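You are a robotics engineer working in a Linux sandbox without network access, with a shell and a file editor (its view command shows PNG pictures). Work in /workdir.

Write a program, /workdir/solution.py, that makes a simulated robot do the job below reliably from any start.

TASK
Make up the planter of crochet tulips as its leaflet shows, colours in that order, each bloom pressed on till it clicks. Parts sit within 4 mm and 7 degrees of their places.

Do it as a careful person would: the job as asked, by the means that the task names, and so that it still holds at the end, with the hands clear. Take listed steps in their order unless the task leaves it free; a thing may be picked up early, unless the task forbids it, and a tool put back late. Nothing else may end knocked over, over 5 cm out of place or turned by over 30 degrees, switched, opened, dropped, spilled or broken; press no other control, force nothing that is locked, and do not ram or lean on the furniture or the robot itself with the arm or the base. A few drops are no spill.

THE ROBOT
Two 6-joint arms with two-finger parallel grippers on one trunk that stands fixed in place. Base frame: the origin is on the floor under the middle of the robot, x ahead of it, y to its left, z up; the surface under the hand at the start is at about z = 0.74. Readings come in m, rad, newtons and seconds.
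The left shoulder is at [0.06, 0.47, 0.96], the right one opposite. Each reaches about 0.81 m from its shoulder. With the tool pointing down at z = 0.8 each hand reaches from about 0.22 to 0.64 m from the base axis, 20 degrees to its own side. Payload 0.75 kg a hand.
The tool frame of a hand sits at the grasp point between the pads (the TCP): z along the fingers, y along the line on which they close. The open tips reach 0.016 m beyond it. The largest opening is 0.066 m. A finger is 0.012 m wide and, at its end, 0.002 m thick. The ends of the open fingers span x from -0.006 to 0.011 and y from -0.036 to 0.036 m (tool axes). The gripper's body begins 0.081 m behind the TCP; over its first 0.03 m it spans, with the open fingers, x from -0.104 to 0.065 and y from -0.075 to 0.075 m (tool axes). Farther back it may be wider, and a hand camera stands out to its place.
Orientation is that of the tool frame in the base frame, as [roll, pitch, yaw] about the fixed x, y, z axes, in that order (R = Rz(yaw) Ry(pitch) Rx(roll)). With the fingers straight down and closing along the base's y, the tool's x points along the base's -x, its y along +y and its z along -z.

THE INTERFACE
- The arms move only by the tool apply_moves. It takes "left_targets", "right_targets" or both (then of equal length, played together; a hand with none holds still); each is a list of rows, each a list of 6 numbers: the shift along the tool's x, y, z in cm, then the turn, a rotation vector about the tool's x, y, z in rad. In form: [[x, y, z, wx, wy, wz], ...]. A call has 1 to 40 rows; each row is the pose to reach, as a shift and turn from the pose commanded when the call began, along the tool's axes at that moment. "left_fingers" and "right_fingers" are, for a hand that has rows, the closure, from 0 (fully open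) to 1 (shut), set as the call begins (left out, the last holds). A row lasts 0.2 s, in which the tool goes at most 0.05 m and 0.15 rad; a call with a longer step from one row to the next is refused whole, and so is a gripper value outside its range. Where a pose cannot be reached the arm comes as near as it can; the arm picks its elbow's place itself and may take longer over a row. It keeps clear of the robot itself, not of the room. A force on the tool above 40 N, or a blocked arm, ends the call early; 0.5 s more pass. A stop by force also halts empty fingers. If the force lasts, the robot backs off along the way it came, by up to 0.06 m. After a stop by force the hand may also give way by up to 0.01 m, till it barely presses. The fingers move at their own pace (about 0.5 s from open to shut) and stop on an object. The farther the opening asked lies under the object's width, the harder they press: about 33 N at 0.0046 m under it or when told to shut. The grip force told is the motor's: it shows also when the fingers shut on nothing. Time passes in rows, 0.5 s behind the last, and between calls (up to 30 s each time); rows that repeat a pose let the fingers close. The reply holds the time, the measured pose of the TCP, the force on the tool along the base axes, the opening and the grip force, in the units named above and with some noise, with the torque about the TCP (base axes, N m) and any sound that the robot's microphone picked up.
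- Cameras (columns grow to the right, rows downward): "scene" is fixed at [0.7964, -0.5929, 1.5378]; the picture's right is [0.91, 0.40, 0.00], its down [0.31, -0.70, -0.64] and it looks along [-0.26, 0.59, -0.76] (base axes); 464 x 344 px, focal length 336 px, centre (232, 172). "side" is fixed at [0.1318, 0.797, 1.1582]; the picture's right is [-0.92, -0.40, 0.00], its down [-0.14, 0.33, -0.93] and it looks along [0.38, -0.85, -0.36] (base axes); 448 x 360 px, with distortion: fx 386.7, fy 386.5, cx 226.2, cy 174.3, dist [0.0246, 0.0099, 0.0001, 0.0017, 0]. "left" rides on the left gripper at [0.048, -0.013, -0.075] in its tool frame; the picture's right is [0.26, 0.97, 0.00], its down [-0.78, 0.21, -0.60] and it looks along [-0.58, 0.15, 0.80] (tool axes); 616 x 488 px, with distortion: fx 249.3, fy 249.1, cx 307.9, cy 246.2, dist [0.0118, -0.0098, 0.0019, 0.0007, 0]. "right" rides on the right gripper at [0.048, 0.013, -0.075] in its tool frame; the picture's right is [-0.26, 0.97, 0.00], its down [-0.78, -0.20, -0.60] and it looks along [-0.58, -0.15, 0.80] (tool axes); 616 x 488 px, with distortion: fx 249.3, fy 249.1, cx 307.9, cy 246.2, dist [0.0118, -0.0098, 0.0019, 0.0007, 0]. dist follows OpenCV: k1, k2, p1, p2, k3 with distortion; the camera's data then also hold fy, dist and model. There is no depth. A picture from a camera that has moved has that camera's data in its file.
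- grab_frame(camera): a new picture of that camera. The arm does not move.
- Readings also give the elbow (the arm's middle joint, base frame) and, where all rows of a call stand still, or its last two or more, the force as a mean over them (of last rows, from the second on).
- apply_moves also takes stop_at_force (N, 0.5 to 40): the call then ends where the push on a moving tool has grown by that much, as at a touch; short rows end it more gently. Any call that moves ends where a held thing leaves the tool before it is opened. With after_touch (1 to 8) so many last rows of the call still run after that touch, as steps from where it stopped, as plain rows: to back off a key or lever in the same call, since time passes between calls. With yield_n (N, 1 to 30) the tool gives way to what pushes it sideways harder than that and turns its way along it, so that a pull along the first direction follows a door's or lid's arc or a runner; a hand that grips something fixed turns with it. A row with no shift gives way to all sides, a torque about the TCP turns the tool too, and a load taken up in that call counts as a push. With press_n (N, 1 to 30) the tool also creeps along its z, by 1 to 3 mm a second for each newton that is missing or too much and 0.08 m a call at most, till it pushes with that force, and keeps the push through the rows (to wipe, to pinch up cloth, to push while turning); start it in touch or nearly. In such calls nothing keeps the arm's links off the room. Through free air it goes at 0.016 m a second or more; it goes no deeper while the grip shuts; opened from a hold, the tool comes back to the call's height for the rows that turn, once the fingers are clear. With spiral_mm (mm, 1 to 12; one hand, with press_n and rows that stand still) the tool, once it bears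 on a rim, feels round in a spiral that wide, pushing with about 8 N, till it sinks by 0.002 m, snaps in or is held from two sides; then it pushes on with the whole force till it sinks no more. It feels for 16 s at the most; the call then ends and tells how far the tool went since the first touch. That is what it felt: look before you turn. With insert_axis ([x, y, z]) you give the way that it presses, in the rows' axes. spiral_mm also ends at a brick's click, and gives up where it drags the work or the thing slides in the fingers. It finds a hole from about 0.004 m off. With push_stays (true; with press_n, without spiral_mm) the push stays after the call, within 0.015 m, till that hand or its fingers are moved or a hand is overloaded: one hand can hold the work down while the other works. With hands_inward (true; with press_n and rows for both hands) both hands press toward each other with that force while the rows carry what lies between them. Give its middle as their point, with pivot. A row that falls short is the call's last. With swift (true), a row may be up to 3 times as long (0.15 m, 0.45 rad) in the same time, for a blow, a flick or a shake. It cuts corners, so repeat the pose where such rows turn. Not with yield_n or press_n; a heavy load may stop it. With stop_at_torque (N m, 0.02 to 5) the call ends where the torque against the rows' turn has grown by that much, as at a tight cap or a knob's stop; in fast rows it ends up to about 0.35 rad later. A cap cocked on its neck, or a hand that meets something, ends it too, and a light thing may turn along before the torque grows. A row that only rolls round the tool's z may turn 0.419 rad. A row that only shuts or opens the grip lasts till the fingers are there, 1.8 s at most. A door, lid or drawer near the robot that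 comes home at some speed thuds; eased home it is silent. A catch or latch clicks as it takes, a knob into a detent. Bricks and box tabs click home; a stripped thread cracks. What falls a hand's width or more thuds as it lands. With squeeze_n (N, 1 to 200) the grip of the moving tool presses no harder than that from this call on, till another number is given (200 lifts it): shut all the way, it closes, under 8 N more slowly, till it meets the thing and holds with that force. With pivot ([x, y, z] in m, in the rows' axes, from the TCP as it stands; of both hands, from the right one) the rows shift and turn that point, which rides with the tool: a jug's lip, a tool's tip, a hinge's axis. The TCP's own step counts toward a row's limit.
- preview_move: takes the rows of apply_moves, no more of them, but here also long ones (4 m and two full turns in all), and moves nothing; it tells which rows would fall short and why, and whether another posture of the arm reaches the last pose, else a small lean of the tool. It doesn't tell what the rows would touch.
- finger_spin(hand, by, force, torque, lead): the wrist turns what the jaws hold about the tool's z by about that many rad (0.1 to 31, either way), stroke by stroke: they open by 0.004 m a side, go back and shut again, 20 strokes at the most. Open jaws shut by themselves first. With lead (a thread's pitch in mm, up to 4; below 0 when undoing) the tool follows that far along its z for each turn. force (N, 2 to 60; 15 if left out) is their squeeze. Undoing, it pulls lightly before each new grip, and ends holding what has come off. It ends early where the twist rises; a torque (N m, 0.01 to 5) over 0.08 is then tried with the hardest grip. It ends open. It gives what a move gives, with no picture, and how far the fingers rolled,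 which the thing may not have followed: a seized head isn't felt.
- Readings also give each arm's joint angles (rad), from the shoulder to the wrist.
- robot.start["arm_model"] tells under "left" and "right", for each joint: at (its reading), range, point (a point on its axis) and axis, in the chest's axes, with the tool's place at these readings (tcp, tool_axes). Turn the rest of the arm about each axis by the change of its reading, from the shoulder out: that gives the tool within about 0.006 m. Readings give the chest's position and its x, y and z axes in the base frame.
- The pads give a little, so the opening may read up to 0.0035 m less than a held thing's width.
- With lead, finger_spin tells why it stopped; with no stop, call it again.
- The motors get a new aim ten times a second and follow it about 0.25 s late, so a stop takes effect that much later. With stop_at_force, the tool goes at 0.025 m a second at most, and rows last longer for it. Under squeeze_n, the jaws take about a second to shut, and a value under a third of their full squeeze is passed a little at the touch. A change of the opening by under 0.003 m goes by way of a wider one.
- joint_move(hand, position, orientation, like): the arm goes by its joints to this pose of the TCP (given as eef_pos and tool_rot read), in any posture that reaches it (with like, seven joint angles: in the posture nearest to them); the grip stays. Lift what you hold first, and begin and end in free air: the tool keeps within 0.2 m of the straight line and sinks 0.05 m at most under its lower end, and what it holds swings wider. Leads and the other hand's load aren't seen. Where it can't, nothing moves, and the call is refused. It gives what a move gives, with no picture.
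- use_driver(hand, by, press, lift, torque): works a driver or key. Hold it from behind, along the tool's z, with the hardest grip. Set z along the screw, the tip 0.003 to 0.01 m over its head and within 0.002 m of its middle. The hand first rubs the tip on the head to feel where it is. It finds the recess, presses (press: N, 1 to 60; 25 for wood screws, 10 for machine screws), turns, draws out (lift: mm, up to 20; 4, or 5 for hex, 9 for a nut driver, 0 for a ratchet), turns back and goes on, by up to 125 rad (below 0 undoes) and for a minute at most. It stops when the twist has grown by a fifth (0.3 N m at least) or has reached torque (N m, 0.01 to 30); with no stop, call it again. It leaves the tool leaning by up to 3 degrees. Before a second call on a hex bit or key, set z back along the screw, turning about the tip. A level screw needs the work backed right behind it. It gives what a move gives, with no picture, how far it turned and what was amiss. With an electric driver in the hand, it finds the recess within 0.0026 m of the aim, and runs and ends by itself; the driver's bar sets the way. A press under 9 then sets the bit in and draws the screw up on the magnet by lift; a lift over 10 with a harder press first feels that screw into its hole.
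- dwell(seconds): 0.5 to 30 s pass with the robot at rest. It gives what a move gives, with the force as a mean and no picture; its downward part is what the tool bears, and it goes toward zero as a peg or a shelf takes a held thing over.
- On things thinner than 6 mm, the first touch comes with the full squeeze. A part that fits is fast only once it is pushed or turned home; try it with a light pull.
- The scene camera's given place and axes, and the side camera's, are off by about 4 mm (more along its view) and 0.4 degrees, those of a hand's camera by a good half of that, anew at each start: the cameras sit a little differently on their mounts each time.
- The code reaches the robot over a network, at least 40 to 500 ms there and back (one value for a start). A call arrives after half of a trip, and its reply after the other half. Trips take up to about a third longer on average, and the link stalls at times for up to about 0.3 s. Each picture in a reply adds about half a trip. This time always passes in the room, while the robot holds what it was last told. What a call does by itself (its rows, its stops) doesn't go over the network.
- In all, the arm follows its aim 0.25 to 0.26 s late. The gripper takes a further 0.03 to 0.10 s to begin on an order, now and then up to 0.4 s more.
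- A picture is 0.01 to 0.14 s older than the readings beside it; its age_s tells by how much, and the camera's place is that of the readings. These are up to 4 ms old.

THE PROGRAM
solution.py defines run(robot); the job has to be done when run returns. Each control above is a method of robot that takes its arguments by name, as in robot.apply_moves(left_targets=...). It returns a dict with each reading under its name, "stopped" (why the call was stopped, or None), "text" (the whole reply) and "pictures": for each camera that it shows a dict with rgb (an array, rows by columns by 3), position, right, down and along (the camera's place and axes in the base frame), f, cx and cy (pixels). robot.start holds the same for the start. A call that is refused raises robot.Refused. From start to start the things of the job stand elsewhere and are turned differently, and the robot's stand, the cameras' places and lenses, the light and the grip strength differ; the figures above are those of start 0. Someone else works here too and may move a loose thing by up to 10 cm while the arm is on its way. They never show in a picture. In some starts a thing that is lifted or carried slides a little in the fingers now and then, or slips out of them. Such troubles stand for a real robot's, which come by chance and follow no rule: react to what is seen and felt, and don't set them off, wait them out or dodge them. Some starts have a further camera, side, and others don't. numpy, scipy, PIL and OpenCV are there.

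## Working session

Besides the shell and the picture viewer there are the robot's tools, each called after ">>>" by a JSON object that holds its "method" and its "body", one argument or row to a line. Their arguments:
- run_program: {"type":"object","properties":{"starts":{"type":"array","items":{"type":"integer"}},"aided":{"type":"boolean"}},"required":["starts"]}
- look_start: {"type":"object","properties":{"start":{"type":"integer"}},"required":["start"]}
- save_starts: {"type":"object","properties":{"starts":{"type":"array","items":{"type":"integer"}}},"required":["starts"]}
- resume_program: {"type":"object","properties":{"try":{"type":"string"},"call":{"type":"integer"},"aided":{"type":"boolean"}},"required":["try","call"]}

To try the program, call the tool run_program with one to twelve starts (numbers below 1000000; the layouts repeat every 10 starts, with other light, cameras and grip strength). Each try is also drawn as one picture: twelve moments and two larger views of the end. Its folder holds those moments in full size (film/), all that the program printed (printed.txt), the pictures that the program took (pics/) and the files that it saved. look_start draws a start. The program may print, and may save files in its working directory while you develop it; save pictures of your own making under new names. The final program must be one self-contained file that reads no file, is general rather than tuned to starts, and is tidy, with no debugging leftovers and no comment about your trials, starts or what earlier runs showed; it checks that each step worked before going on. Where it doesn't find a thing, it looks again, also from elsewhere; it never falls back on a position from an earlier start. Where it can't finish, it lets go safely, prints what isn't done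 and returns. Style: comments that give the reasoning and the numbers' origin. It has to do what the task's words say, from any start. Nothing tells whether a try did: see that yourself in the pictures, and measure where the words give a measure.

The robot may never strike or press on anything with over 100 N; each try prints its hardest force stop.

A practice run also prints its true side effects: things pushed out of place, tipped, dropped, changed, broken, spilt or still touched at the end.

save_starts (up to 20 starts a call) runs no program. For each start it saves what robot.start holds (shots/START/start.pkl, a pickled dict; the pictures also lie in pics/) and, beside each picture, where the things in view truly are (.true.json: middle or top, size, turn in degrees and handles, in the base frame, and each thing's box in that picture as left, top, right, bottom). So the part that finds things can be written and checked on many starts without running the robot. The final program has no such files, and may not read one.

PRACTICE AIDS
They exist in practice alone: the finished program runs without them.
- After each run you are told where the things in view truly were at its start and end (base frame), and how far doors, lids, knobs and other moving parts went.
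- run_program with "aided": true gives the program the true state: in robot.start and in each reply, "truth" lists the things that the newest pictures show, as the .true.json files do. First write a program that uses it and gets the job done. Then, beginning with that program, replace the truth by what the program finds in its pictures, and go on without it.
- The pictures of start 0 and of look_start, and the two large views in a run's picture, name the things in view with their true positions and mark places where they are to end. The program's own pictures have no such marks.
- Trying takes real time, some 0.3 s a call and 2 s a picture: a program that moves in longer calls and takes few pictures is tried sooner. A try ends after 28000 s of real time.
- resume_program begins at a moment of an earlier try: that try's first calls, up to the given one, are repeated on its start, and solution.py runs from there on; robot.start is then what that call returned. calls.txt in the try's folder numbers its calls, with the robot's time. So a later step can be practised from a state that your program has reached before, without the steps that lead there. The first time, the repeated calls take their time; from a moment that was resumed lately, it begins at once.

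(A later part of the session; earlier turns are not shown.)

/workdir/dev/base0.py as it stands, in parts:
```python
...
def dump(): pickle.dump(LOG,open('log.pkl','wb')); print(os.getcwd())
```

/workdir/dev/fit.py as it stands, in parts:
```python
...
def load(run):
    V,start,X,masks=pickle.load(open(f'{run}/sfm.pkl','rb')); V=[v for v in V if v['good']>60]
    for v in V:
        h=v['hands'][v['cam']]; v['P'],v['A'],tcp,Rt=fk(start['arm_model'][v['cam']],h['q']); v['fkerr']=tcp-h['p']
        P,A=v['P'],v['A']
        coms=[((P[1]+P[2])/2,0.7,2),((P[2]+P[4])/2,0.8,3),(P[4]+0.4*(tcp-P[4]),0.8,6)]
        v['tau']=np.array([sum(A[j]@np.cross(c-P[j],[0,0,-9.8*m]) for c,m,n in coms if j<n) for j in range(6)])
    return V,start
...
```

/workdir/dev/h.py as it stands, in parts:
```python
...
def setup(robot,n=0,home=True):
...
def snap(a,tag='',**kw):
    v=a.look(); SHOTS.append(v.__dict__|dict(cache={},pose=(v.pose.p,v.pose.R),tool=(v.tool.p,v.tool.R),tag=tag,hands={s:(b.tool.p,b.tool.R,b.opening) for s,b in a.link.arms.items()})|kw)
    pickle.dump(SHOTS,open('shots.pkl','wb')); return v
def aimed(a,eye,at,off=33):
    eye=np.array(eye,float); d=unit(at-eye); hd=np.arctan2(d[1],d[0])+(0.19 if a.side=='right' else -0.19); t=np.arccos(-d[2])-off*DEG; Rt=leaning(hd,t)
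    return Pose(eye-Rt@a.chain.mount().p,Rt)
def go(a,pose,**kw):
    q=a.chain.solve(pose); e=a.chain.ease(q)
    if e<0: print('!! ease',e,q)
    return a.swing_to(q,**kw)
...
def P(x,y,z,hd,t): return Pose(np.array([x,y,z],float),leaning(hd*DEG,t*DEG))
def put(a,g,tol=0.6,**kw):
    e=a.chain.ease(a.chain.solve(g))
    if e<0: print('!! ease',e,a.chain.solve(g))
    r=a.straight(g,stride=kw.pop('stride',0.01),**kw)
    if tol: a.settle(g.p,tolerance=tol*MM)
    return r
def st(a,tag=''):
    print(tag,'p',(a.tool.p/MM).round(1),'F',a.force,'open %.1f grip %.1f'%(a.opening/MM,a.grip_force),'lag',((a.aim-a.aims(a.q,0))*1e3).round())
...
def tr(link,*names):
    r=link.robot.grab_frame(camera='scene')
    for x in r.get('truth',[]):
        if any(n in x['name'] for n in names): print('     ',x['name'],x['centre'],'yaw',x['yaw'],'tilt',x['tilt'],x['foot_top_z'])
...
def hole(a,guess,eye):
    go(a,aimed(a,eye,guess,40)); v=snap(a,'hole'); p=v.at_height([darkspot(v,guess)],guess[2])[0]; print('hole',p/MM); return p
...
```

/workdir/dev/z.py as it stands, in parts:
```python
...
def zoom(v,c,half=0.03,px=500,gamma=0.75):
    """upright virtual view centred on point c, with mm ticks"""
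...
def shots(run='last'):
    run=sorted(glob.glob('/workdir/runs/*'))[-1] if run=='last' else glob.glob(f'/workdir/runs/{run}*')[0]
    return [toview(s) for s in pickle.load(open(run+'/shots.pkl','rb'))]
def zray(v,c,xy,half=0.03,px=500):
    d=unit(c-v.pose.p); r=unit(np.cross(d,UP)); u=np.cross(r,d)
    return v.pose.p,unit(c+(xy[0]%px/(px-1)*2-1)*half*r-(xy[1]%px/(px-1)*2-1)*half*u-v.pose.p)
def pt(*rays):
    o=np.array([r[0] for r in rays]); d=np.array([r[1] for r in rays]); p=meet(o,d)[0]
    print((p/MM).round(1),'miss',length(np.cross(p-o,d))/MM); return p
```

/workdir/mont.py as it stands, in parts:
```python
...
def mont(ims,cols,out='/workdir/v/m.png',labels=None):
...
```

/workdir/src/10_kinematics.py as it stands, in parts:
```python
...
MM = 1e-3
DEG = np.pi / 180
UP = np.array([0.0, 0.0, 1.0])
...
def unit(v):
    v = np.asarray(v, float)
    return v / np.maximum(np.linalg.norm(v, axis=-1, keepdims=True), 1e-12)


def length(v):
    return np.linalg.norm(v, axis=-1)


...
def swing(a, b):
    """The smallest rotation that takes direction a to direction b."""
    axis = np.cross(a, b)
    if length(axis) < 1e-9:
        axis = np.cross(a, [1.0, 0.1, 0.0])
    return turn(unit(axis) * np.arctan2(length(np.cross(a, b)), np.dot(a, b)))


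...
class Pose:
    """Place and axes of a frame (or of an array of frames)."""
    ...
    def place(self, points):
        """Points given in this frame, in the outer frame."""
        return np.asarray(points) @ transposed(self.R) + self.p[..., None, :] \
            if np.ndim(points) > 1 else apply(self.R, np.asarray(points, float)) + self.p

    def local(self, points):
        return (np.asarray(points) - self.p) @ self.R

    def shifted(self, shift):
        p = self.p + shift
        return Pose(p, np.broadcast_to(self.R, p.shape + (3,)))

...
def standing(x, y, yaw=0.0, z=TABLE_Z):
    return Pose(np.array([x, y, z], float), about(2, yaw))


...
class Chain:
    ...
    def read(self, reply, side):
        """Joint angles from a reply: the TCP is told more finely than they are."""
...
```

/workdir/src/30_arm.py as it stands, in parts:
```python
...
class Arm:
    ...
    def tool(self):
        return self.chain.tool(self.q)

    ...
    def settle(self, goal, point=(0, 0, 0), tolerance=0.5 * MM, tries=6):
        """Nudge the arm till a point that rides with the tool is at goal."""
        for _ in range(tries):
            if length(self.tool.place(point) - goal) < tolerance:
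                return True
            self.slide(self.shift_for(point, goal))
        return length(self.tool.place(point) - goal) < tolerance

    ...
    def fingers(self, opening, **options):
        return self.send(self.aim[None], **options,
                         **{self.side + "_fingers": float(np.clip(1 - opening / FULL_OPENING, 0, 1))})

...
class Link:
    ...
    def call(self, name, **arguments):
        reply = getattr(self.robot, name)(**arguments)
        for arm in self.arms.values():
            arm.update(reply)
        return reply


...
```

```bash
cd /workdir && cat dev/h.py dev/e10.py dev/e9.py dev/e8.py dev/z.py lib.py show.py build.py dev/anch0.py dev/e4.py
```

```text
import pickle
np.set_printoptions(precision=2,suppress=True,linewidth=170)
SHOTS=[]
def setup(robot,n=0,home=True):
    s0=pickle.load(open(f'/workdir/shots/{n}/start.pkl','rb')); now=robot.start
    robot.start=s0; link=Link(robot); robot.start=now
    c=pickle.load(open(f'/workdir/dev/cal{n}.pkl','rb'))
    for s,a in link.arms.items():
        a.chain.errors=c['err'][s]; a.chain.anchor=Pose(*c['anchor']); a.update(now); a.aim=a.aims(a.q,0)
    if home:
        for s,sg in (('right',-1),('left',1)):
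            a=link.arms[s]; a.jump(a.chain.solve(Pose(np.array([0.33,0.42*sg,1.03]),leaning(0,0.1))))
    return link,link.arms['left'],link.arms['right']
def snap(a,tag='',**kw):
    v=a.look(); SHOTS.append(v.__dict__|dict(cache={},pose=(v.pose.p,v.pose.R),tool=(v.tool.p,v.tool.R),tag=tag,hands={s:(b.tool.p,b.tool.R,b.opening) for s,b in a.link.arms.items()})|kw)
    pickle.dump(SHOTS,open('shots.pkl','wb')); return v
def aimed(a,eye,at,off=33):
    eye=np.array(eye,float); d=unit(at-eye); hd=np.arctan2(d[1],d[0])+(0.19 if a.side=='right' else -0.19); t=np.arccos(-d[2])-off*DEG; Rt=leaning(hd,t)
    return Pose(eye-Rt@a.chain.mount().p,Rt)
def go(a,pose,**kw):
    q=a.chain.solve(pose); e=a.chain.ease(q)
    if e<0: print('!! ease',e,q)
    return a.swing_to(q,**kw)
def say(r,tag='',names=()):
    t=r['text']; print(tag,'| stop',r['stopped'],'|',' ; '.join(l for l in t.split('\n') if not any(l.startswith(k) for k in('left_','right_','chest','time_s','truth')))[:500])
    for x in r.get('truth',[]):
        if any(n in x['name'] for n in names): print('     ',x['name'],x['centre'],'yaw',x['yaw'],'tilt',x['tilt'],x['foot_top_z'])
def P(x,y,z,hd,t): return Pose(np.array([x,y,z],float),leaning(hd*DEG,t*DEG))
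def put(a,g,tol=0.6,**kw):
    e=a.chain.ease(a.chain.solve(g))
    if e<0: print('!! ease',e,a.chain.solve(g))
    r=a.straight(g,stride=kw.pop('stride',0.01),**kw)
    if tol: a.settle(g.p,tolerance=tol*MM)
    return r
def st(a,tag=''):
    print(tag,'p',(a.tool.p/MM).round(1),'F',a.force,'open %.1f grip %.1f'%(a.opening/MM,a.grip_force),'lag',((a.aim-a.aims(a.q,0))*1e3).round())
def sounds(r): return [l for l in r['text'].split('\n') if not any(l.startswith(k) for k in('left','right','chest','time_s','truth'))]
def tr(link,*names):
    r=link.robot.grab_frame(camera='scene')
    for x in r.get('truth',[]):
        if any(n in x['name'] for n in names): print('     ',x['name'],x['centre'],'yaw',x['yaw'],'tilt',x['tilt'],x['foot_top_z'])
_call=Link.call
def _logged(self,name,**k):
    r=_call(self,name,**k); s=sounds(r)
    if s or r['stopped']: print('   >>',name,r['stopped'],s)
    return r
Link.call=_logged
FL=[]
def flog(a,r):
    FL.append(dict(q=a.q,aim=a.aim,rest=a.aims(a.q,0),J=a.chain.jacobian(a.q),W=np.r_[a.force,r[a.side+'_torque']])); pickle.dump(FL,open('fl.pkl','wb'))
def err(a,g): return np.r_[(a.tool.p-g.p)/MM,rotvec_of(a.tool.R@g.R.T)*1e3].round(1)
def resync(a): a.jump(a.q.copy())
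def darkspot(v,guess,rad=0.008):
    u=v.project(guess); r=int(rad/v.pixel_size(guess))+2; x,y=u.round().astype(int)
    g=cv2.GaussianBlur(v.rgb[...,0].astype(np.float32),(0,0),.7); w=g[y-r:y+r+1,x-r:x+r+1]
    m=w<w.min()+0.25*(np.percentile(w,95)-w.min()); l,n=ndimage.label(m); k=np.bincount(l.ravel())[1:].argmax()+1
    return np.array(ndimage.center_of_mass(l==k))[::-1]+[x-r,y-r]
def hole(a,guess,eye):
    go(a,aimed(a,eye,guess,40)); v=snap(a,'hole'); p=v.at_height([darkspot(v,guess)],guess[2])[0]; print('hole',p/MM); return p
def thread(a,point,mouth,depth,preload=3*MM,step=2*MM,verbose=True,start=8*MM,tries=30):
    g=a.tool.shifted(mouth-a.tool.place(point))
    put(a,g.shifted([0,0,start+0.008]),tol=0); put(a,g.shifted([0,0,start]),tol=0,relax=False,stride=0.004)
    z=a.tool.place(point)[2]
    for k in range(tries):
        p=a.tool.place(point); e=mouth-p
        if e[2]>depth: return True
        z2=max(z-step,p[2]-preload-step*(e[2]<-1.5*MM or e[2]>2.5*MM))
        if -2.5*MM<e[2]<-0.8*MM and length(e[:2])>0.8*MM: z2=z-0.3*MM
        r=a.slide(np.r_[0.7*e[:2],min(z2-z,0)]); z=min(z,z2); flog(a,r)
        if verbose: print('  ',k,((a.tool.place(point)-mouth)/MM).round(1),'owed %.1f'%((a.tool.place(point)[2]-z)/MM),a.force)
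    return False
def push(a,point,mouth,limit,step=3*MM,n=20,gain=0.7):
    for k in range(n):
        e=mouth-a.tool.place(point); r=a.slide(np.r_[gain*e[:2],-step]); flog(a,r)
        print('  p',k,((a.tool.place(point)-mouth)/MM).round(1),a.force)
        if a.force[2]>limit: break
def run(robot):
    link,L,R=setup(robot,home=False)
    h,tip=pickle.load(open('/workdir/dev/state.pkl','rb'))
    thread(L,tip,h,6*MM,tries=16); snap(R)
    push(L,tip,h,12,step=4*MM); snap(R,'down'); tr(link,'stem')
    L.straight(L.tool); L.fingers(0.025); put(L,L.tool.shifted(-0.04*L.tool.R[:,2]),tol=0); snap(R); snap(L); tr(link,'stem')
def run(robot):
    link,L,R=setup(robot)
    go(L,aimed(L,[0.53,0.25,0.99],np.array([0.53,-0.0,0.78])))
    pad=standing(0.449,-0.032,85*DEG); pl=standing(0.561,-0.029,86*DEG)
    G=P(-0.03,0,0.055,0,30)
    g=pad@G; go(R,g.shifted([0,0,0.06])); put(R,g)
    R.fingers(0,squeeze_n=30); st(R,'grip'); G=pad.inverse()@R.tool
    put(R,g.shifted([0,0,0.08]),tol=0)
    g=pl@G; put(R,g.shifted([0,0,0.08]),tol=0)
    for k in range(8):
        put(R,g.shifted([0,0,0.062]),tol=0,stride=0.006); put(R,g.shifted([0,0,0.050]),tol=0,stride=0.004,relax=False); e=err(R,g.shifted([0,0,.05])); print(e)
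        if length(e[:2])<1 and abs(e[5])<3: break
    for h in (42,34,26):
        R.slide(np.array([0,0,-8*MM])); print(h,err(R,g.shifted([0,0,h*MM])),R.force)
    snap(L,'in'); tr(link,'pad','planter'); c=R.tool
    for d in ([1,0,0],[0,1,0]):
        d=pl.R@np.array(d,float)
        for s in (3,3,3,3,-3,-3,-3,-3,-3,-3,-3,-3,3,3,3,3):
            r=R.slide(d*s*MM); print('%.1f'%((R.tool.p-g.p)@d/MM),end=' ')
        print()
    for k in range(10):
        r=R.slide(np.array([0,0,-6*MM])); flog(R,r); print(err(R,g),R.force)
        if R.force[2]>20: break
    snap(L,'in'); tr(link,'pad','planter')
    R.straight(R.tool); R.fingers(0.066); st(R,'open'); tr(link,'pad','planter')
    put(R,g.shifted([0,0,0.08]),tol=0); snap(L,'left'); snap(R); tr(link,'pad','planter')
def run(robot):
    link,L,R=setup(robot); rng=np.random.default_rng(0)
    for k in range(5):
        while 1:
            g=Pose(np.array([rng.uniform(.3,.6),rng.uniform(-0.05,.4),rng.uniform(.95,1.0)]),leaning(rng.uniform(-1,0),rng.uniform(.3,1.0)))
            if L.chain.ease(L.chain.solve(g))>0.1: break
        go(L,g); e=[length(L.tool.p-g.p)/MM]
        for i in range(4):
            L.settle(g.p,tolerance=0,tries=1); e.append(length(L.tool.p-g.p)/MM)
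        d=[]
        for i in range(1,5):
            L.settle(g.p+[0,0,-0.004*i],tries=1); d.append(L.tool.p-g.p-[0,0,-0.004*i])
        print(np.array(e),'rot',rotvec_of(L.tool.R@g.R.T)/DEG,'down',(np.array(d)/MM).round(1).tolist())
    go(L,aimed(L,[0.50,0.24,0.97],np.array([0.55,-0.03,0.78])))
    pl=standing(0.561,-0.029,-94*DEG); w=pl.place([0,-0.034,0.037])
    g=P(*w,86,28); R.fingers(0.03); go(R,g.shifted([0,0,0.06])); put(R,g); snap(R,'at wall'); snap(L)
    print(sounds(R.fingers(0,squeeze_n=200))); st(R,'grip')
    put(R,g.shifted([0,0,0.04]),tol=0); st(R,'lifted'); snap(L,'lifted'); snap(R); tr(link,'planter')
    put(R,g.shifted([0,-0.065,0.04]),tol=0); r=put(R,g.shifted([0,-0.065,0.0]),tol=0,stride=0.005); print(sounds(r)); st(R,'down')
    print(sounds(R.fingers(0.03))); put(R,g.shifted([0,-0.065,0.07]),tol=0); tr(link,'planter')
    g=P(0.449,-0.032,0.787,85,20); R.fingers(0.066); go(R,g.shifted([0,0,0.06])); put(R,g); snap(R,'at pad'); snap(L)
    print(sounds(R.fingers(0,squeeze_n=15))); st(R,'grip')
    put(R,g.shifted([0,0,0.07]),tol=0); st(R,'lifted'); snap(L,'lifted'); snap(R); tr(link,'pad','planter')
exec(open('/workdir/lib.py').read())
def zoom(v,c,half=0.03,px=500,gamma=0.75):
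    """upright virtual view centred on point c, with mm ticks"""
    d=unit(c-v.pose.p); r=unit(np.cross(d,UP)); u=np.cross(r,d)
    a,b=np.meshgrid(np.linspace(-half,half,px),np.linspace(half,-half,px))
    uv=v.project((c+a[...,None]*r+b[...,None]*u).reshape(-1,3)).reshape(px,px,2).astype(np.float32)
    im=cv2.remap(v.rgb[...,::-1],uv[...,0],uv[...,1],cv2.INTER_CUBIC); im=(255*(im/255.)**gamma).astype(np.uint8)
    for t in np.arange(-int(half*200)*5,half*1000+.1,5):
        k=int(round((t*MM/half+1)/2*(px-1))); L=14 if t%10==0 else 7
        cv2.line(im,(k,px-1),(k,px-L),(0,255,255),1); cv2.line(im,(0,k),(L,k),(0,255,255),1)
    cv2.drawMarker(im,(px//2,px//2),(255,0,255),cv2.MARKER_CROSS,9,1)
    return im
def shots(run='last'):
    run=sorted(glob.glob('/workdir/runs/*'))[-1] if run=='last' else glob.glob(f'/workdir/runs/{run}*')[0]
    return [toview(s) for s in pickle.load(open(run+'/shots.pkl','rb'))]
def zray(v,c,xy,half=0.03,px=500):
    d=unit(c-v.pose.p); r=unit(np.cross(d,UP)); u=np.cross(r,d)
    return v.pose.p,unit(c+(xy[0]%px/(px-1)*2-1)*half*r-(xy[1]%px/(px-1)*2-1)*half*u-v.pose.p)
def pt(*rays):
    o=np.array([r[0] for r in rays]); d=np.array([r[1] for r in rays]); p=meet(o,d)[0]
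    print((p/MM).round(1),'miss',length(np.cross(p-o,d))/MM); return p
import sys,glob,pickle,time; sys.path.insert(0,'/workdir')
for _f in sorted(glob.glob('/workdir/src/*.py')): exec(compile(open(_f).read(),_f,'exec'))
from mont import mont
from tools_truth import truth
np.set_printoptions(precision=2,suppress=True,linewidth=170)
def toview(d):
    v=View.__new__(View); v.__dict__.update(d); v.pose=Pose(*d['pose']); v.tool=Pose(*d['tool']); v.cache={}; return v
def bgr(v,rot=True): return np.ascontiguousarray(v.rgb[::-1,::-1,::-1] if rot else v.rgb[...,::-1])
# show.py run cols scale [indices]
exec(open('/workdir/lib.py').read())
import os
run=sys.argv[1]; run=sorted(glob.glob('/workdir/runs/*'))[-1] if run=='last' else glob.glob(f'/workdir/runs/{run}*')[0]
S=pickle.load(open(run+'/shots.pkl','rb')); cols=int(sys.argv[2]); sc=float(sys.argv[3])
idx=eval(sys.argv[4]) if len(sys.argv)>4 else range(len(S))
g=float(os.environ.get('G',1)); box=eval(os.environ.get('B','(0,0,616,488)'))
ims=[cv2.resize((255*(S[i]['rgb'][::-1,::-1,::-1][box[1]:box[3],box[0]:box[2]]/255.)**g).astype(np.uint8),None,fx=sc,fy=sc,interpolation=cv2.INTER_AREA if sc<1 else cv2.INTER_CUBIC) for i in idx]
mont(ims,cols,labels=[f"{i} {S[i]['side'][0]} {S[i].get('tag','')}" for i in idx]); print(len(S))
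#!/usr/bin/env python3
import sys,glob
s=''.join(open(f).read() for f in sorted(glob.glob('/workdir/src/*.py')))
for f in sys.argv[1:]: s+='\n\n'+open(f).read()
open('/workdir/solution.py','w').write(s.rstrip('\n')+'\n')
compile(s,'solution.py','exec')
# anchor stored calibration of a start to the truth (experiments only)
exec(open('/workdir/lib.py').read())
run=sys.argv[1]; n=int(run.split('start')[1]); d=pickle.load(open(run+'/out.pkl','rb')); V=[toview(v) for v in d['views']]; T=truth(n)
def robust(vs,uv):
    for _ in range(3):
        x=meet(np.array([v.pose.p for v in vs]),np.array([v.rays([u])[0] for v,u in zip(vs,uv)]))[0]
        e=np.array([length(v.project(x)-u) for v,u in zip(vs,uv)]); k=e<2.2*np.median(e)
        vs=[p for p,g in zip(vs,k) if g]; uv=[p for p,g in zip(uv,k) if g]
    return x,len(vs),np.median(e)
def blobs(v,kind):
    h=cv2.cvtColor(cv2.GaussianBlur(v.rgb,(0,0),.7),cv2.COLOR_RGB2HSV).astype(int); H,S,Vv=h[...,0],h[...,1],h[...,2]
    m={'red':((H<4)|(H>172))&(S>140),'yellow':(H>18)&(H<32)&(S>150),'purple':(H>122)&(H<145)&(S>100)}[kind]&(Vv>25)
    m=cv2.morphologyEx(m.astype(np.uint8),cv2.MORPH_CLOSE,np.ones((3,3))); out=[]; fm=v.remember('fm',lambda:finger_mask(v))
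    for c in cv2.findContours(m,cv2.RETR_EXTERNAL,cv2.CHAIN_APPROX_NONE)[0]:
        c=cv2.convexHull(c); M=cv2.moments(c)
        if M['m00']<80 or not v.inside(c[:,0]).all() or fm[c[:,0,1],c[:,0,0]].any(): continue
        out.append((M['m10']/M['m00'],M['m01']/M['m00'],M['m00']))
    return out
A=[];B=[]
for t in T:
    if t['name']!='tulip bloom': continue
    c=np.array(t['centre']); c[2]=0.7637; vs=[];uv=[]
    for v in V:
        r=length(c-v.pose.p); u=v.project(c)
        for b in sum([blobs(v,k) for k in('red','yellow','purple')],[]):
            if np.hypot(*(u-b[:2]))<0.02*250/r and b[2]>0.8*np.pi*(0.017*250/r)**2: vs.append(v); uv.append(b[:2])
    x,k,e=robust(vs,uv); print('bloom',(x-c)/MM,k,e); A.append(x);B.append(c)
pad=[t for t in T if t['name']=='soil pad'][0]; P=standing(*pad['centre'][:2],pad['yaw']*DEG,0.792)
det=[]
for v in V:
    g=cv2.GaussianBlur(v.rgb[...,0].astype(np.float32),(0,0),.8)
    bh=cv2.morphologyEx(g,cv2.MORPH_CLOSE,cv2.getStructuringElement(cv2.MORPH_ELLIPSE,(19,19)))
    nn,l,st,ce=cv2.connectedComponentsWithStats(((g<0.4*bh)&(bh>70)).astype(np.uint8))
    for k in range(1,nn):
        if st[k,4]>=10 and st[k,4]>0.55*st[k,2]*st[k,3] and v.rays([ce[k]])[0][2]<-0.5: det.append((v,ce[k],v.at_height([ce[k]],.792)[0]))
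for i in range(6):
    c=P.place([(i*50-125)*MM,8*MM*(-1)**i,0]); near=[d_ for d_ in det if length(d_[2]-c)<0.012]
    if len(near)<4: continue
    x,k,e=robust([d_[0] for d_ in near],[d_[1] for d_ in near]); print('hole',(x-c)/MM,k,e); A.append(x);B.append(c)
A,B=np.array(A),np.array(B)
r=least_squares(lambda s:np.r_[((Pose(s[:3],turn(s[3:])).place(A-A.mean(0))+A.mean(0)-B)/(0.7*MM)).ravel(),s[3:]/(0.25*DEG)],np.zeros(6)).x
anchor=Pose(r[:3]+A.mean(0)-turn(r[3:])@A.mean(0),turn(r[3:])); print(r[:3]/MM,r[3:]/DEG); print((anchor.place(A)-B)/MM)
pickle.dump(dict(err=d['err'],anchor=(anchor.p,anchor.R)),open(f'/workdir/dev/cal{n}.pkl','wb'))
import pickle
def run(robot):
    link=Link(robot); A=link.arms; log=[]; views=[]; rng=np.random.default_rng(2)
    def rec(a,tag,goal,q0): log.append(dict(side=a.side,tag=tag,q=a.q,aim=a.aim,goal=goal,q0=q0,tau=a.chain.weight_torque(a.q),J=a.chain.jacobian(a.q),F=np.r_[a.force,last[a.side+'_torque']]))
    for side,sg in (('right',-1),('left',1)):
        a=A[side]; a.jump(a.chain.solve(Pose(np.array([0.35,0.45*sg,1.05]),leaning(0,0.1))))
    for side,sg in (('right',-1),('left',1)):
        a=A[side]; n=0
        while n<14:
            p=np.array([rng.uniform(0.28,0.62),sg*rng.uniform(-0.05,0.45),rng.uniform(0.95,1.08)])
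            hd=np.arctan2(0.05*sg-p[1],0.65-p[0])+rng.uniform(-0.6,0.6)
            q=a.chain.solve(Pose(p,leaning(hd,rng.uniform(-15,40)*DEG)))
            if a.chain.ease(q)<0.05 or abs(hd)>1.4: continue
            q0=a.q; last=a.swing_to(q,relax=False); rec(a,'big',q,q0)
            for k in range(2):
                q0=a.q; g=a.q+rng.choice([-1,1],6)*0.035; last=a.swing_to(g,relax=False); rec(a,'small',g,q0)
            q0=a.q; last=a.send(np.array([a.q+a.sag(a.q)]*3)); rec(a,'rest',g,q0)
            views.append(a.look()); n+=1
        a.swing_to(a.chain.solve(Pose(np.array([0.35,0.45*sg,1.05]),leaning(0,0.1))))
    calibrate(views,{s:a.chain for s,a in A.items()})
    L,R=A['left'],A['right']; scan=[]
    if 'side' in robot.start['pictures'] and abs(robot.start['left_eef_pos'][0]-0.357)<1e-3:
        c=np.array([0.40,0.03,1.0])
        def aimed(eye,at):
            d=unit(at-eye); hd=np.arctan2(d[1],d[0])+0.19; t=np.arccos(-d[2])-33*DEG; Rt=leaning(hd,t)
            return Pose(eye-Rt@R.chain.mount().p,Rt)
        R.swing_to(R.chain.solve(aimed(np.array([0.36,-0.27,1.14]),c+[0,0,0.10])))
        for op in (0.066,0.0,0.03):
            L.fingers(op)
            for hd in (np.arange(-135,181,45) if op==0.066 else (0,-90,-45)):
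                q=L.chain.solve(Pose(c,leaning(hd*DEG-0.4,0)))
                if L.chain.ease(q)<-0.05: continue
                L.swing_to(q); v=R.look(); scan.append((v,L.tool,L.opening))
            scan.append((L.look(),L.tool,L.opening))
        L.fingers(0.066)
    pickle.dump(dict(log=log,views=[v.__dict__|dict(cache={},pose=(v.pose.p,v.pose.R),tool=(v.tool.p,v.tool.R)) for v in views],scan=[(v.__dict__|dict(cache={},pose=(v.pose.p,v.pose.R),tool=(v.tool.p,v.tool.R)),(t.p,t.R),o) for v,t,o in scan],err={s:a.chain.errors for s,a in A.items()},start=robot.start),open('out.pkl','wb'))
```

View /workdir/start0/pics/000_scene.png

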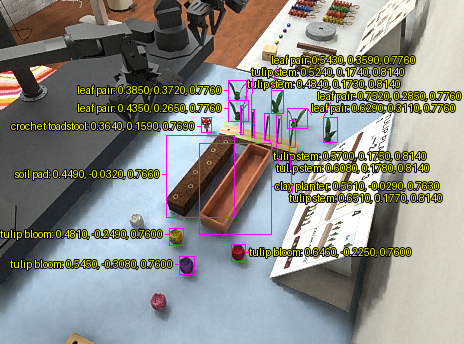

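```bash
cd /workdir && python3 -c "
import json
d=json.load(open('shots/0/pics/000_scene.true.json'))
print(json.dumps(d)[:3000])
"; ls shots/0 shots/0/pics; ls runs
```

```text
{"time_s": 0.0, "things": [{"name": "clay planter", "centre": [0.561, -0.029, 0.763], "size": [0.309, 0.077, 0.046], "yaw": -94.0, "tilt": 0, "foot_top_z": [0.74, 0.786], "box": [199, 143, 271, 234]}, {"name": "soil pad", "centre": [0.449, -0.032, 0.766], "size": [0.29, 0.058, 0.052], "yaw": -95.0, "tilt": 0, "foot_top_z": [0.74, 0.792], "box": [166, 135, 234, 217]}, {"name": "tulip stem", "centre": [0.484, 0.173, 0.814], "size": [0.007, 0.007, 0.135], "yaw": -87.0, "tilt": 2, "foot_top_z": [0.746, 0.881], "box": [240, 105, 243, 134]}, {"name": "leaf pair", "centre": [0.385, 0.372, 0.776], "size": [0.024, 0.07, 0.072], "yaw": 102.0, "tilt": 0, "foot_top_z": [0.74, 0.812], "box": [228, 80, 246, 100]}, {"name": "tulip stem", "centre": [0.524, 0.174, 0.814], "size": [0.007, 0.007, 0.135], "yaw": -87.0, "tilt": 2, "foot_top_z": [0.746, 0.881], "box": [251, 109, 254, 137]}, {"name": "leaf pair", "centre": [0.629, 0.311, 0.776], "size": [0.024, 0.07, 0.072], "yaw": 122.0, "tilt": 0, "foot_top_z": [0.74, 0.812], "box": [287, 108, 307, 128]}, {"name": "tulip stem", "centre": [0.57, 0.175, 0.814], "size": [0.007, 0.007, 0.135], "yaw": -87.0, "tilt": 2, "foot_top_z": [0.746, 0.881], "box": [264, 113, 269, 140]}, {"name": "leaf pair", "centre": [0.752, 0.285, 0.776], "size": [0.024, 0.07, 0.072], "yaw": -144.0, "tilt": 0, "foot_top_z": [0.74, 0.812], "box": [323, 117, 337, 142]}, {"name": "tulip stem", "centre": [0.608, 0.178, 0.814], "size": [0.007, 0.007, 0.135], "yaw": -87.0, "tilt": 2, "foot_top_z": [0.746, 0.881], "box": [276, 115, 281, 143]}, {"name": "leaf pair", "centre": [0.435, 0.265, 0.776], "size":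 [0.024, 0.07, 0.072], "yaw": -83.0, "tilt": 0, "foot_top_z": [0.74, 0.812], "box": [228, 100, 248, 121]}, {"name": "tulip stem", "centre": [0.651, 0.177, 0.814], "size": [0.007, 0.007, 0.135], "yaw": -87.0, "tilt": 2, "foot_top_z": [0.746, 0.881], "box": [289, 120, 295, 147]}, {"name": "leaf pair", "centre": [0.543, 0.359, 0.776], "size": [0.024, 0.07, 0.072], "yaw": -13.0, "tilt": 0, "foot_top_z": [0.74, 0.812], "box": [271, 90, 283, 113]}, {"name": "crochet toadstool", "centre": [0.364, 0.159, 0.769], "size": [0.034, 0.034, 0.059], "yaw": 75.0, "tilt": 0, "foot_top_z": [0.74, 0.799], "box": [201, 117, 211, 132]}, {"name": "tulip bloom", "centre": [0.646, -0.225, 0.76], "size": [0.034, 0.034, 0.04], "yaw": 17.0, "tilt": 0, "foot_top_z": [0.74, 0.78], "box": [231, 244, 245, 261]}, {"name": "tulip bloom", "centre": [0.481, -0.249, 0.76], "size": [0.034, 0.034, 0.04], "yaw": 111.0, "tilt": 0, "foot_top_z": [0.74, 0.78], "box": [169, 228, 183, 245]}, {"name": "tulip bloom", "centre": [0.545, -0.308, 0.76], "size": [0.034, 0.034, 0.04], "yaw": 111.0, "tilt": 0, "foot_top_z": [0.74, 0.78], "box": [179, 256, 194, 274]}]}
shots/0:
pics
start.pkl

shots/0/pics:
000_left.json
000_left.png
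000_left.true.json
000_right.json
000_right.png
000_right.true.json
000_scene.json
000_scene.png
000_scene.true.json
000_side.json
000_side.png
000_side.true.json
002_start4
003_start0
004_start0
005_start0
006_start0
006_start13
007_start0
008_start0
008_start12
008_start8
009_start0
010_start0
011_start0
012_start0
013_start0
014_start0
015_start0
016_start0
017_start0
018_start0
019_start0
020_start0
021_start0
```

```bash
cd /workdir && sed -n 1,60p runs/017_start0/printed.txt | cut -c1-200; ls runs/017_start0; tail -5 runs/016_start0/calls.txt | cut -c1-200; ls runs/004_start0 runs/005_start0 runs/005_start0/pics
```

```text
!! ease -0.2519332421626096 [-0.63  1.22  0.2   0.13  2.06  0.35]
hole [589.42  98.63 800.  ]
grip p [484.5 177.  863.3] F [ 0.7   0.11 -1.89] open 4.9 grip 33.2 lag [ -4. -12.  -0.  -4.  -2.   1.]
      tulip stem [0.484, 0.176, 0.814] yaw -92.0 tilt 4 [0.746, 0.882]
      tulip stem [0.524, 0.172, 0.813] yaw -88.0 tilt 4 [0.746, 0.881]
      tulip stem [0.571, 0.174, 0.813] yaw -88.0 tilt 3 [0.746, 0.881]
      tulip stem [0.611, 0.178, 0.814] yaw -88.0 tilt 0 [0.746, 0.881]
      tulip stem [0.655, 0.18, 0.814] yaw -88.0 tilt 2 [0.746, 0.881]
tip [86.85  1.03 79.01]
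up p [483.3 177.3 882.7] F [ 0.2  0.2 -0.4] open 4.8 grip 33.3 lag [-0.  0.  1. -3. -3.  4.]
up p [485.8 176.1 904.3] F [ 3.  -0.9 -0.1] open 4.8 grip 33.5 lag [ 0.  0.  3.  2.  1. -2.]
up p [485.4 176.6 923.2] F [ 0.7  0.2 -1.1] open 4.8 grip 33.4 lag [ 0. -0.  2.  0.  1. -1.]
      tulip stem [0.586, 0.102, 0.873] yaw -52.0 tilt 4 [0.806, 0.941]
      tulip stem [0.524, 0.171, 0.813] yaw -87.0 tilt 4 [0.746, 0.881]
      tulip stem [0.571, 0.174, 0.813] yaw -88.0 tilt 3 [0.746, 0.881]
      tulip stem [0.611, 0.178, 0.814] yaw -88.0 tilt 0 [0.746, 0.881]
      tulip stem [0.655, 0.181, 0.814] yaw -87.0 tilt 2 [0.746, 0.881]
calls.txt
film
film.png
pics
printed.txt
shots.pkl
solution.py
68 113.3 s grab_frame
69 116.5 s apply_moves
70 116.9 s grab_frame
71 117.3 s grab_frame
72 117.9 s grab_frame
runs/004_start0:
calls.txt
film
film.png
log.pkl
pics
printed.txt
solution.py

runs/005_start0:
calls.txt
film
film.png
log.pkl
pics
printed.txt
solution.py

runs/005_start0/pics:
000_left.json
000_left.png
000_right.json
000_right.png
000_scene.json
000_scene.png
000_side.json
000_side.png
004_right.json
004_right.png
006_right.json
006_right.png
008_right.json
008_right.png
014_right.json
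014_right.png
016_right.json
016_right.png
018_right.json
018_right.png
022_right.json
022_right.png
025_right.json
025_right.png
030_left.json
030_left.png
033_left.json
033_left.png
035_left.json
035_left.png
040_left.json
040_left.png
044_left.json
044_left.png
046_left.json
046_left.png
```

```bash
cd /workdir && python3 show.py 017 2 1.0
```

```text
6
```

View /workdir/v/m.png

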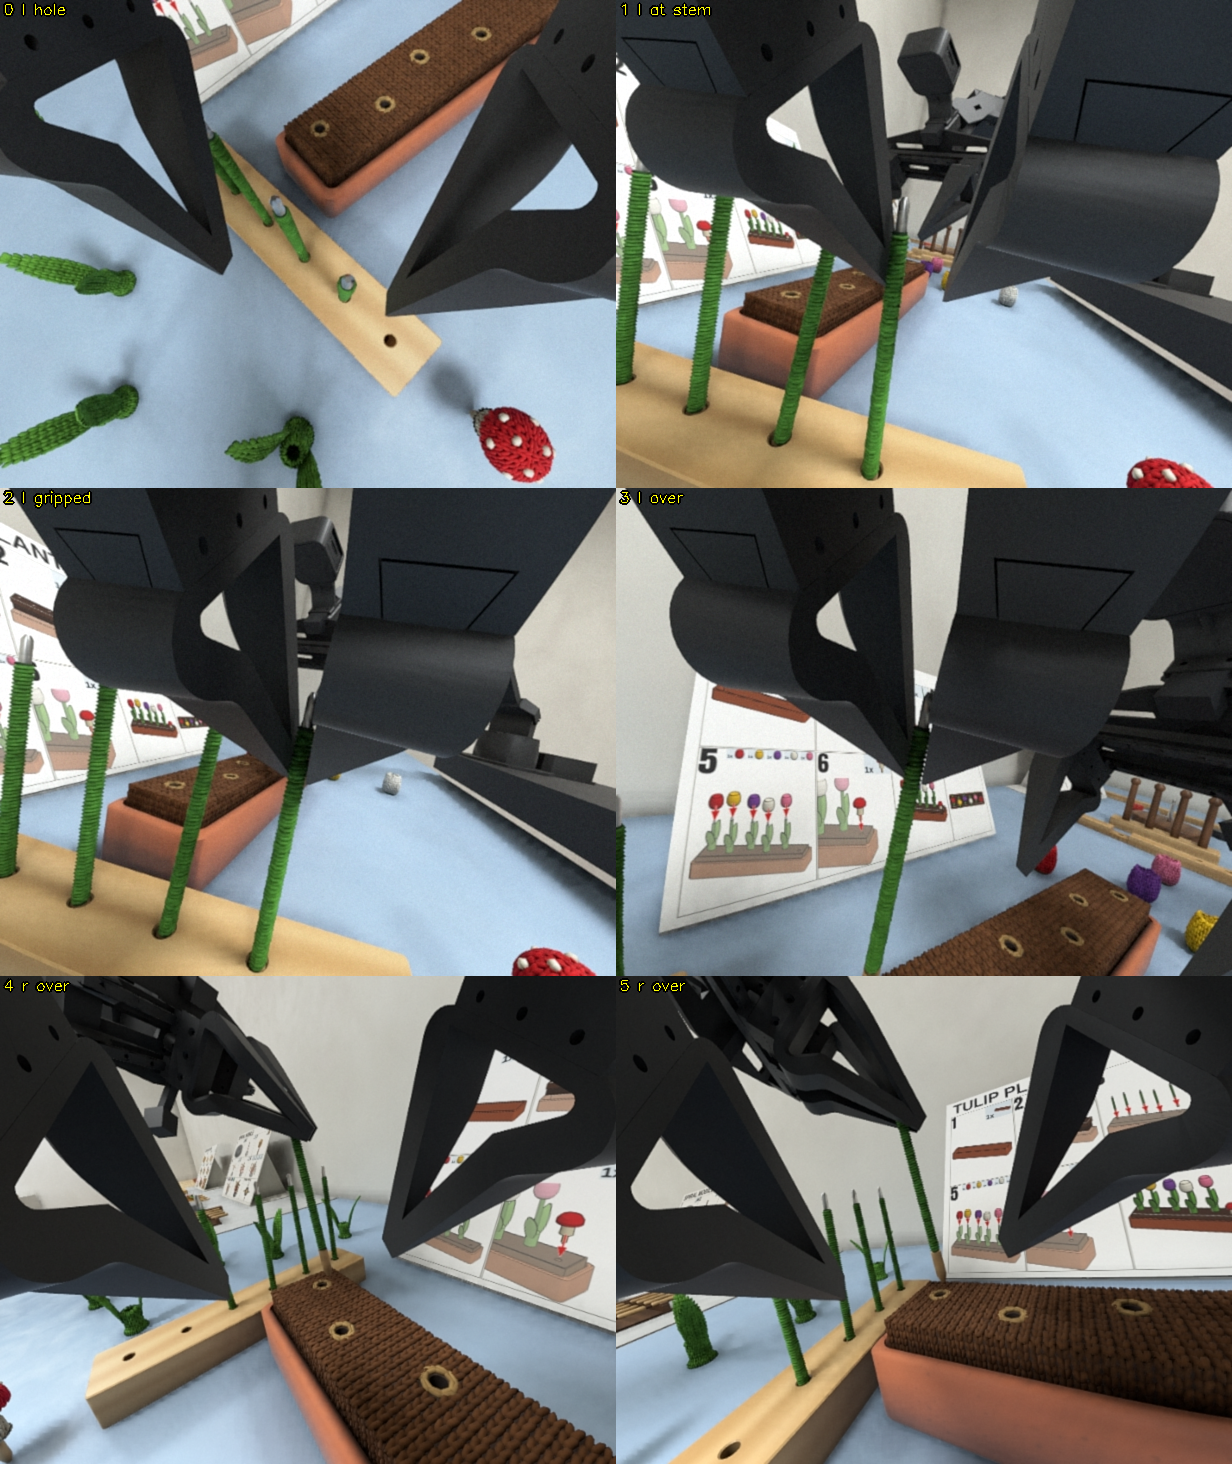

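```bash
cd /workdir && cat > dev/e10.py <<'EOF'
def run(robot):
    link,L,R=setup(robot)
    pl=standing(0.566,-0.024,86*DEG,0.8007); h1=pl.place([0.125,0.008,0]); 
    h=hole(L,np.array([.5856,.1012,.8007]),[0.50,0.19,0.97])
    L.fingers(0.022)
    g=P(0.484,0.176,0.80,-75,45); g=g.shifted(-g.R@np.array([2,0,7])*MM)
    go(L,g.shifted(-0.05*g.R[:,2]+[0,0,0.03])); put(L,g.shifted(-0.03*g.R[:,2]),tol=0); put(L,g)
    snap(L,'at'); L.fingers(0,squeeze_n=200); st(L,'grip'); tr(link,'stem')
    g=L.tool; put(L,g.shifted([0,0,0.04]),tol=0,stride=0.005); put(L,g.shifted([0,0,0.075]),tol=0)
    g2=P(*(h+[0,0,0.054+0.010]),-60,45); g2=g2.shifted(-g2.R@np.array([2,0,7])*MM)
    put(L,g.shifted([0,-0.04,0.085]),tol=0);put(L,g2); snap(L,'over')
    go(R,aimed(R,h+[-0.15,-0.10,0.06],h,30)); snap(R,'over'); tr(link,'stem')
    pickle.dump((h,),open('/workdir/dev/state1.pkl','wb'))
EOF
./build.py dev/h.py dev/e10.py
```

```text
(no output)
```

>>> {"method": "resume_program", "body": {
  "try": "runs/016_start0",
  "call": 72,
  "aided": true
}}

```text
start 0: the program ran to its end; ended at 180 s after 31 calls; force stops 0; side effects: tulip stem1 is still touched; picture: runs/022_start0/film.png
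truly, at the start (base frame, m): clay planter middle [0.561, -0.029, 0.763], turned -94.0 degrees; soil pad middle [0.449, -0.032, 0.766], turned -95.0 degrees; tulip stem middle [0.484, 0.173, 0.814], turned -87.0 degrees; leaf pair middle [0.385, 0.372, 0.776], turned 102.0 degrees; tulip stem middle [0.524, 0.174, 0.814], turned -87.0 degrees; leaf pair middle [0.629, 0.311, 0.776], turned 122.0 degrees; tulip stem middle [0.57, 0.175, 0.814], turned -87.0 degrees; leaf pair middle [0.752, 0.285, 0.776], turned -144.0 degrees; tulip stem middle [0.608, 0.178, 0.814], turned -87.0 degrees; leaf pair middle [0.435, 0.265, 0.776], turned -83.0 degrees; tulip stem middle [0.651, 0.177, 0.814], turned -87.0 degrees; leaf pair middle [0.543, 0.359, 0.776], turned -13.0 degrees; crochet toadstool middle [0.364, 0.159, 0.769], turned 75.0 degrees; tulip bloom middle [0.646, -0.225, 0.76], turned 17.0 degrees; tulip bloom middle [0.481, -0.249, 0.76], turned 111.0 degrees; tulip bloom middle [0.545, -0.308, 0.76], turned 111.0 degrees
truly, at the end (base frame, m): clay planter middle [0.566, -0.024, 0.763], turned -94.0 degrees; soil pad middle [0.567, -0.023, 0.774], turned -95.0 degrees; tulip stem middle [0.588, 0.099, 0.88], turned -73.0 degrees; leaf pair middle [0.385, 0.372, 0.776], turned 102.0 degrees; tulip stem middle [0.523, 0.176, 0.813], turned -87.0 degrees; leaf pair middle [0.629, 0.311, 0.776], turned 122.0 degrees; tulip stem middle [0.57, 0.173, 0.813], turned -87.0 degrees; leaf pair middle [0.752, 0.285, 0.776], turned -144.0 degrees; tulip stem middle [0.607, 0.178, 0.814], turned -87.0 degrees; leaf pair middle [0.435, 0.265, 0.776], turned -83.0 degrees; tulip stem middle [0.649, 0.177, 0.814], turned -87.0 degrees; leaf pair middle [0.543, 0.359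, 0.776], turned -13.0 degrees; crochet toadstool middle [0.364, 0.159, 0.769], turned 75.0 degrees; tulip bloom middle [0.646, -0.225, 0.76], turned 17.0 degrees; tulip bloom middle [0.481, -0.249, 0.76], turned 111.0 degrees; tulip bloom middle [0.545, -0.308, 0.76], turned 111.0 degrees
hole [585.46 101.41 800.7 ]
grip p [481.9 178.5 806.2] F [-1.09  0.67 -1.71] open 5.6 grip 33.3 lag [-1. -9. -6. -1.  2. -0.]
      tulip stem [0.482, 0.172, 0.814] yaw -87.0 tilt 2 [0.746, 0.882]
      tulip stem [0.523, 0.175, 0.813] yaw -87.0 tilt 3 [0.746, 0.881]
      tulip stem [0.57, 0.173, 0.813] yaw -87.0 tilt 3 [0.746, 0.881]
      tulip stem [0.607, 0.178, 0.814] yaw -87.0 tilt 2 [0.746, 0.881]
      tulip stem [0.649, 0.177, 0.814] yaw -87.0 tilt 2 [0.746, 0.881]
      tulip stem [0.588, 0.099, 0.88] yaw -73.0 tilt 3 [0.813, 0.948]
      tulip stem [0.523, 0.176, 0.813] yaw -87.0 tilt 3 [0.746, 0.881]
      tulip stem [0.57, 0.173, 0.813] yaw -87.0 tilt 3 [0.746, 0.881]
      tulip stem [0.607, 0.178, 0.814] yaw -87.0 tilt 2 [0.746, 0.881]
      tulip stem [0.649, 0.177, 0.814] yaw -87.0 tilt 2 [0.746, 0.881]
```

```bash
cd /workdir && python3 show.py last 2 1.0 && tail -2 runs/022_start0/calls.txt
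```

```text
4
102 179.2 s grab_frame
103 179.7 s grab_frame
```

View /workdir/v/m.png

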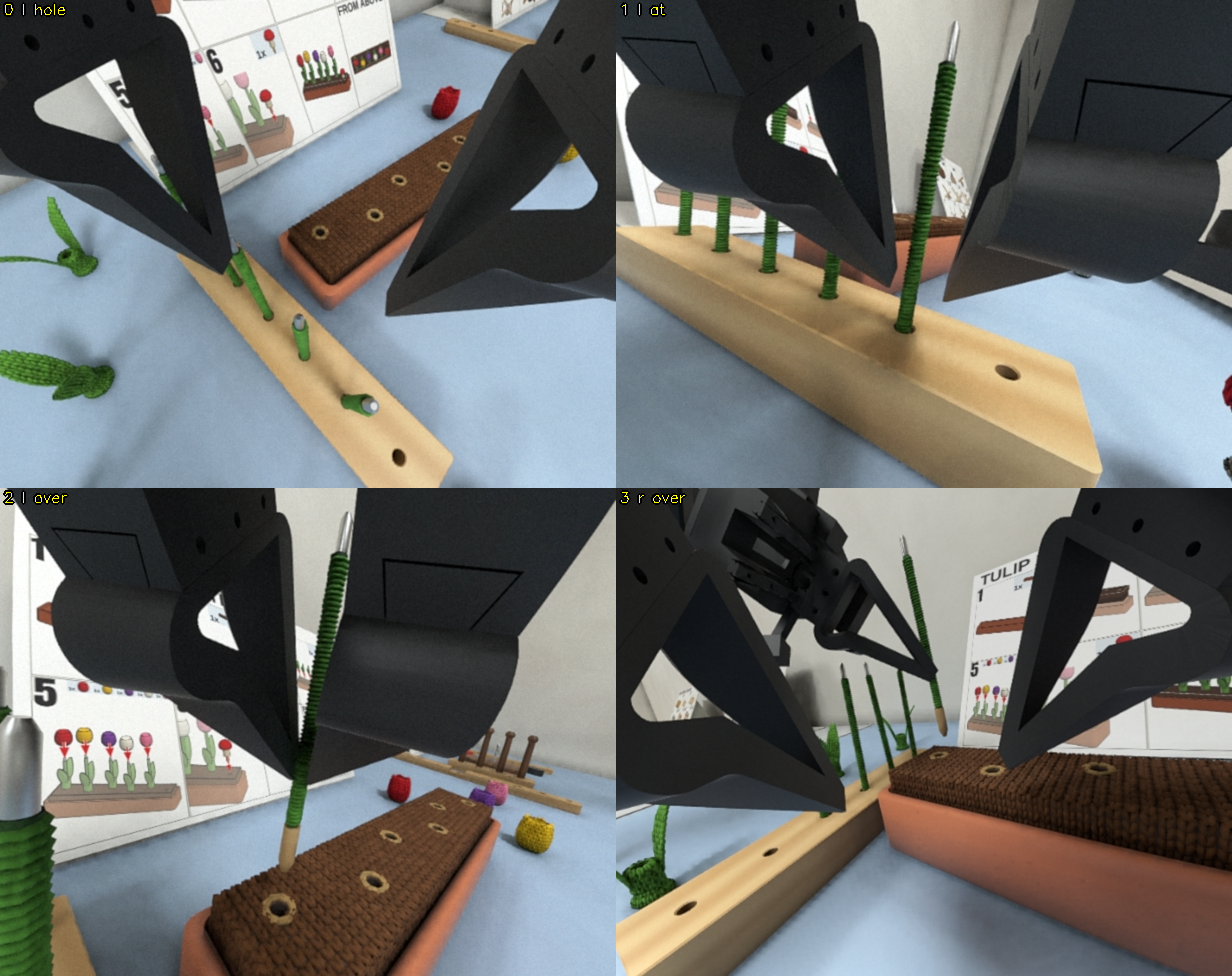

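```bash
cd /workdir && cat > dev/t.py <<'EOF'
exec(open('/workdir/dev/z.py').read())
S=shots(); c=np.array([.587,.100,.810]); c2=np.array([.589,.098,.945])
mont([zoom(S[2],c,0.02,400),zoom(S[3],c,0.02,400),zoom(S[2],c2,0.02,400),zoom(S[3],c2,0.02,400)],4)
EOF
python3 dev/t.py
```

```text
(no output)
```

View /workdir/v/m.png

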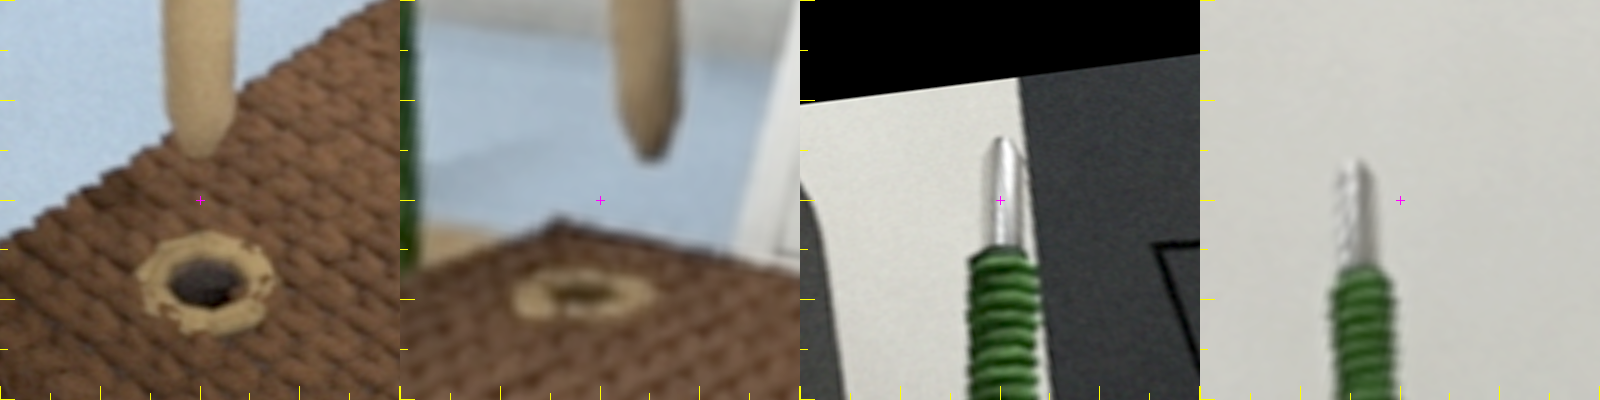

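```bash
cd /workdir && cat > dev/t.py <<'EOF'
exec(open('/workdir/dev/z.py').read())
S=shots(); c=np.array([.587,.100,.810]); c2=np.array([.589,.098,.945])
Z=lambda i,c,xy: zray(S[i],c,xy,0.02,400)
f=pt(Z(2,c,(200,150)),Z(3,c,(652,160))); h=pt(Z(2,c,(207,283)),Z(3,c,(584,291))); t=pt(Z(2,c2,(1002,138)),Z(3,c2,(1357,159)))
print(S[2].tool.local(f)/MM,S[2].tool.local(t)/MM,length(t-f))
pickle.dump((h,S[2].tool.local(f),S[2].tool.local(t)),open('/workdir/dev/state1.pkl','wb'))
EOF
python3 dev/t.py
cat > dev/e10.py <<'EOF'
def upright(a,foot,top,at):
    R=swing(unit(a.tool.R@(top-foot)),UP)@a.tool.R
    return Pose(at-R@foot,R)
def run(robot):
    link,L,R=setup(robot,home=False)
    h,foot,top=pickle.load(open('/workdir/dev/state1.pkl','rb'))
    g=upright(L,foot,top,h+np.array([2.5,0,3])*MM)
    for k in range(2): put(L,g.shifted([0,0,0.012]),tol=0); put(L,g,tol=0,stride=0.004); print((L.tool.place(foot)-h)/MM)
    L.settle(g.place(foot),foot); print((L.tool.place(foot)-h)/MM); snap(R)
    ax=L.tool.R.T@-UP
    r=link.call('apply_moves',left_targets=[[0]*6]*5,press_n=10,spiral_mm=4,insert_axis=ax.tolist()); print(r['time_s'],(L.tool.place(foot)-h)/MM,L.force)
    snap(R); snap(L); tr(link,'stem','planter')
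EOF
./build.py dev/h.py dev/e10.py
```

```text
[590.1  96.2 813.4] miss [0.71 0.71]
[585.3 101.  800.4] miss [0.27 0.27]
[586.1 101.3 949.3] miss [0.16 0.16]
[34.56  0.57 48.25] [-57.53   0.67 -51.95] 0.1360907312243641
```

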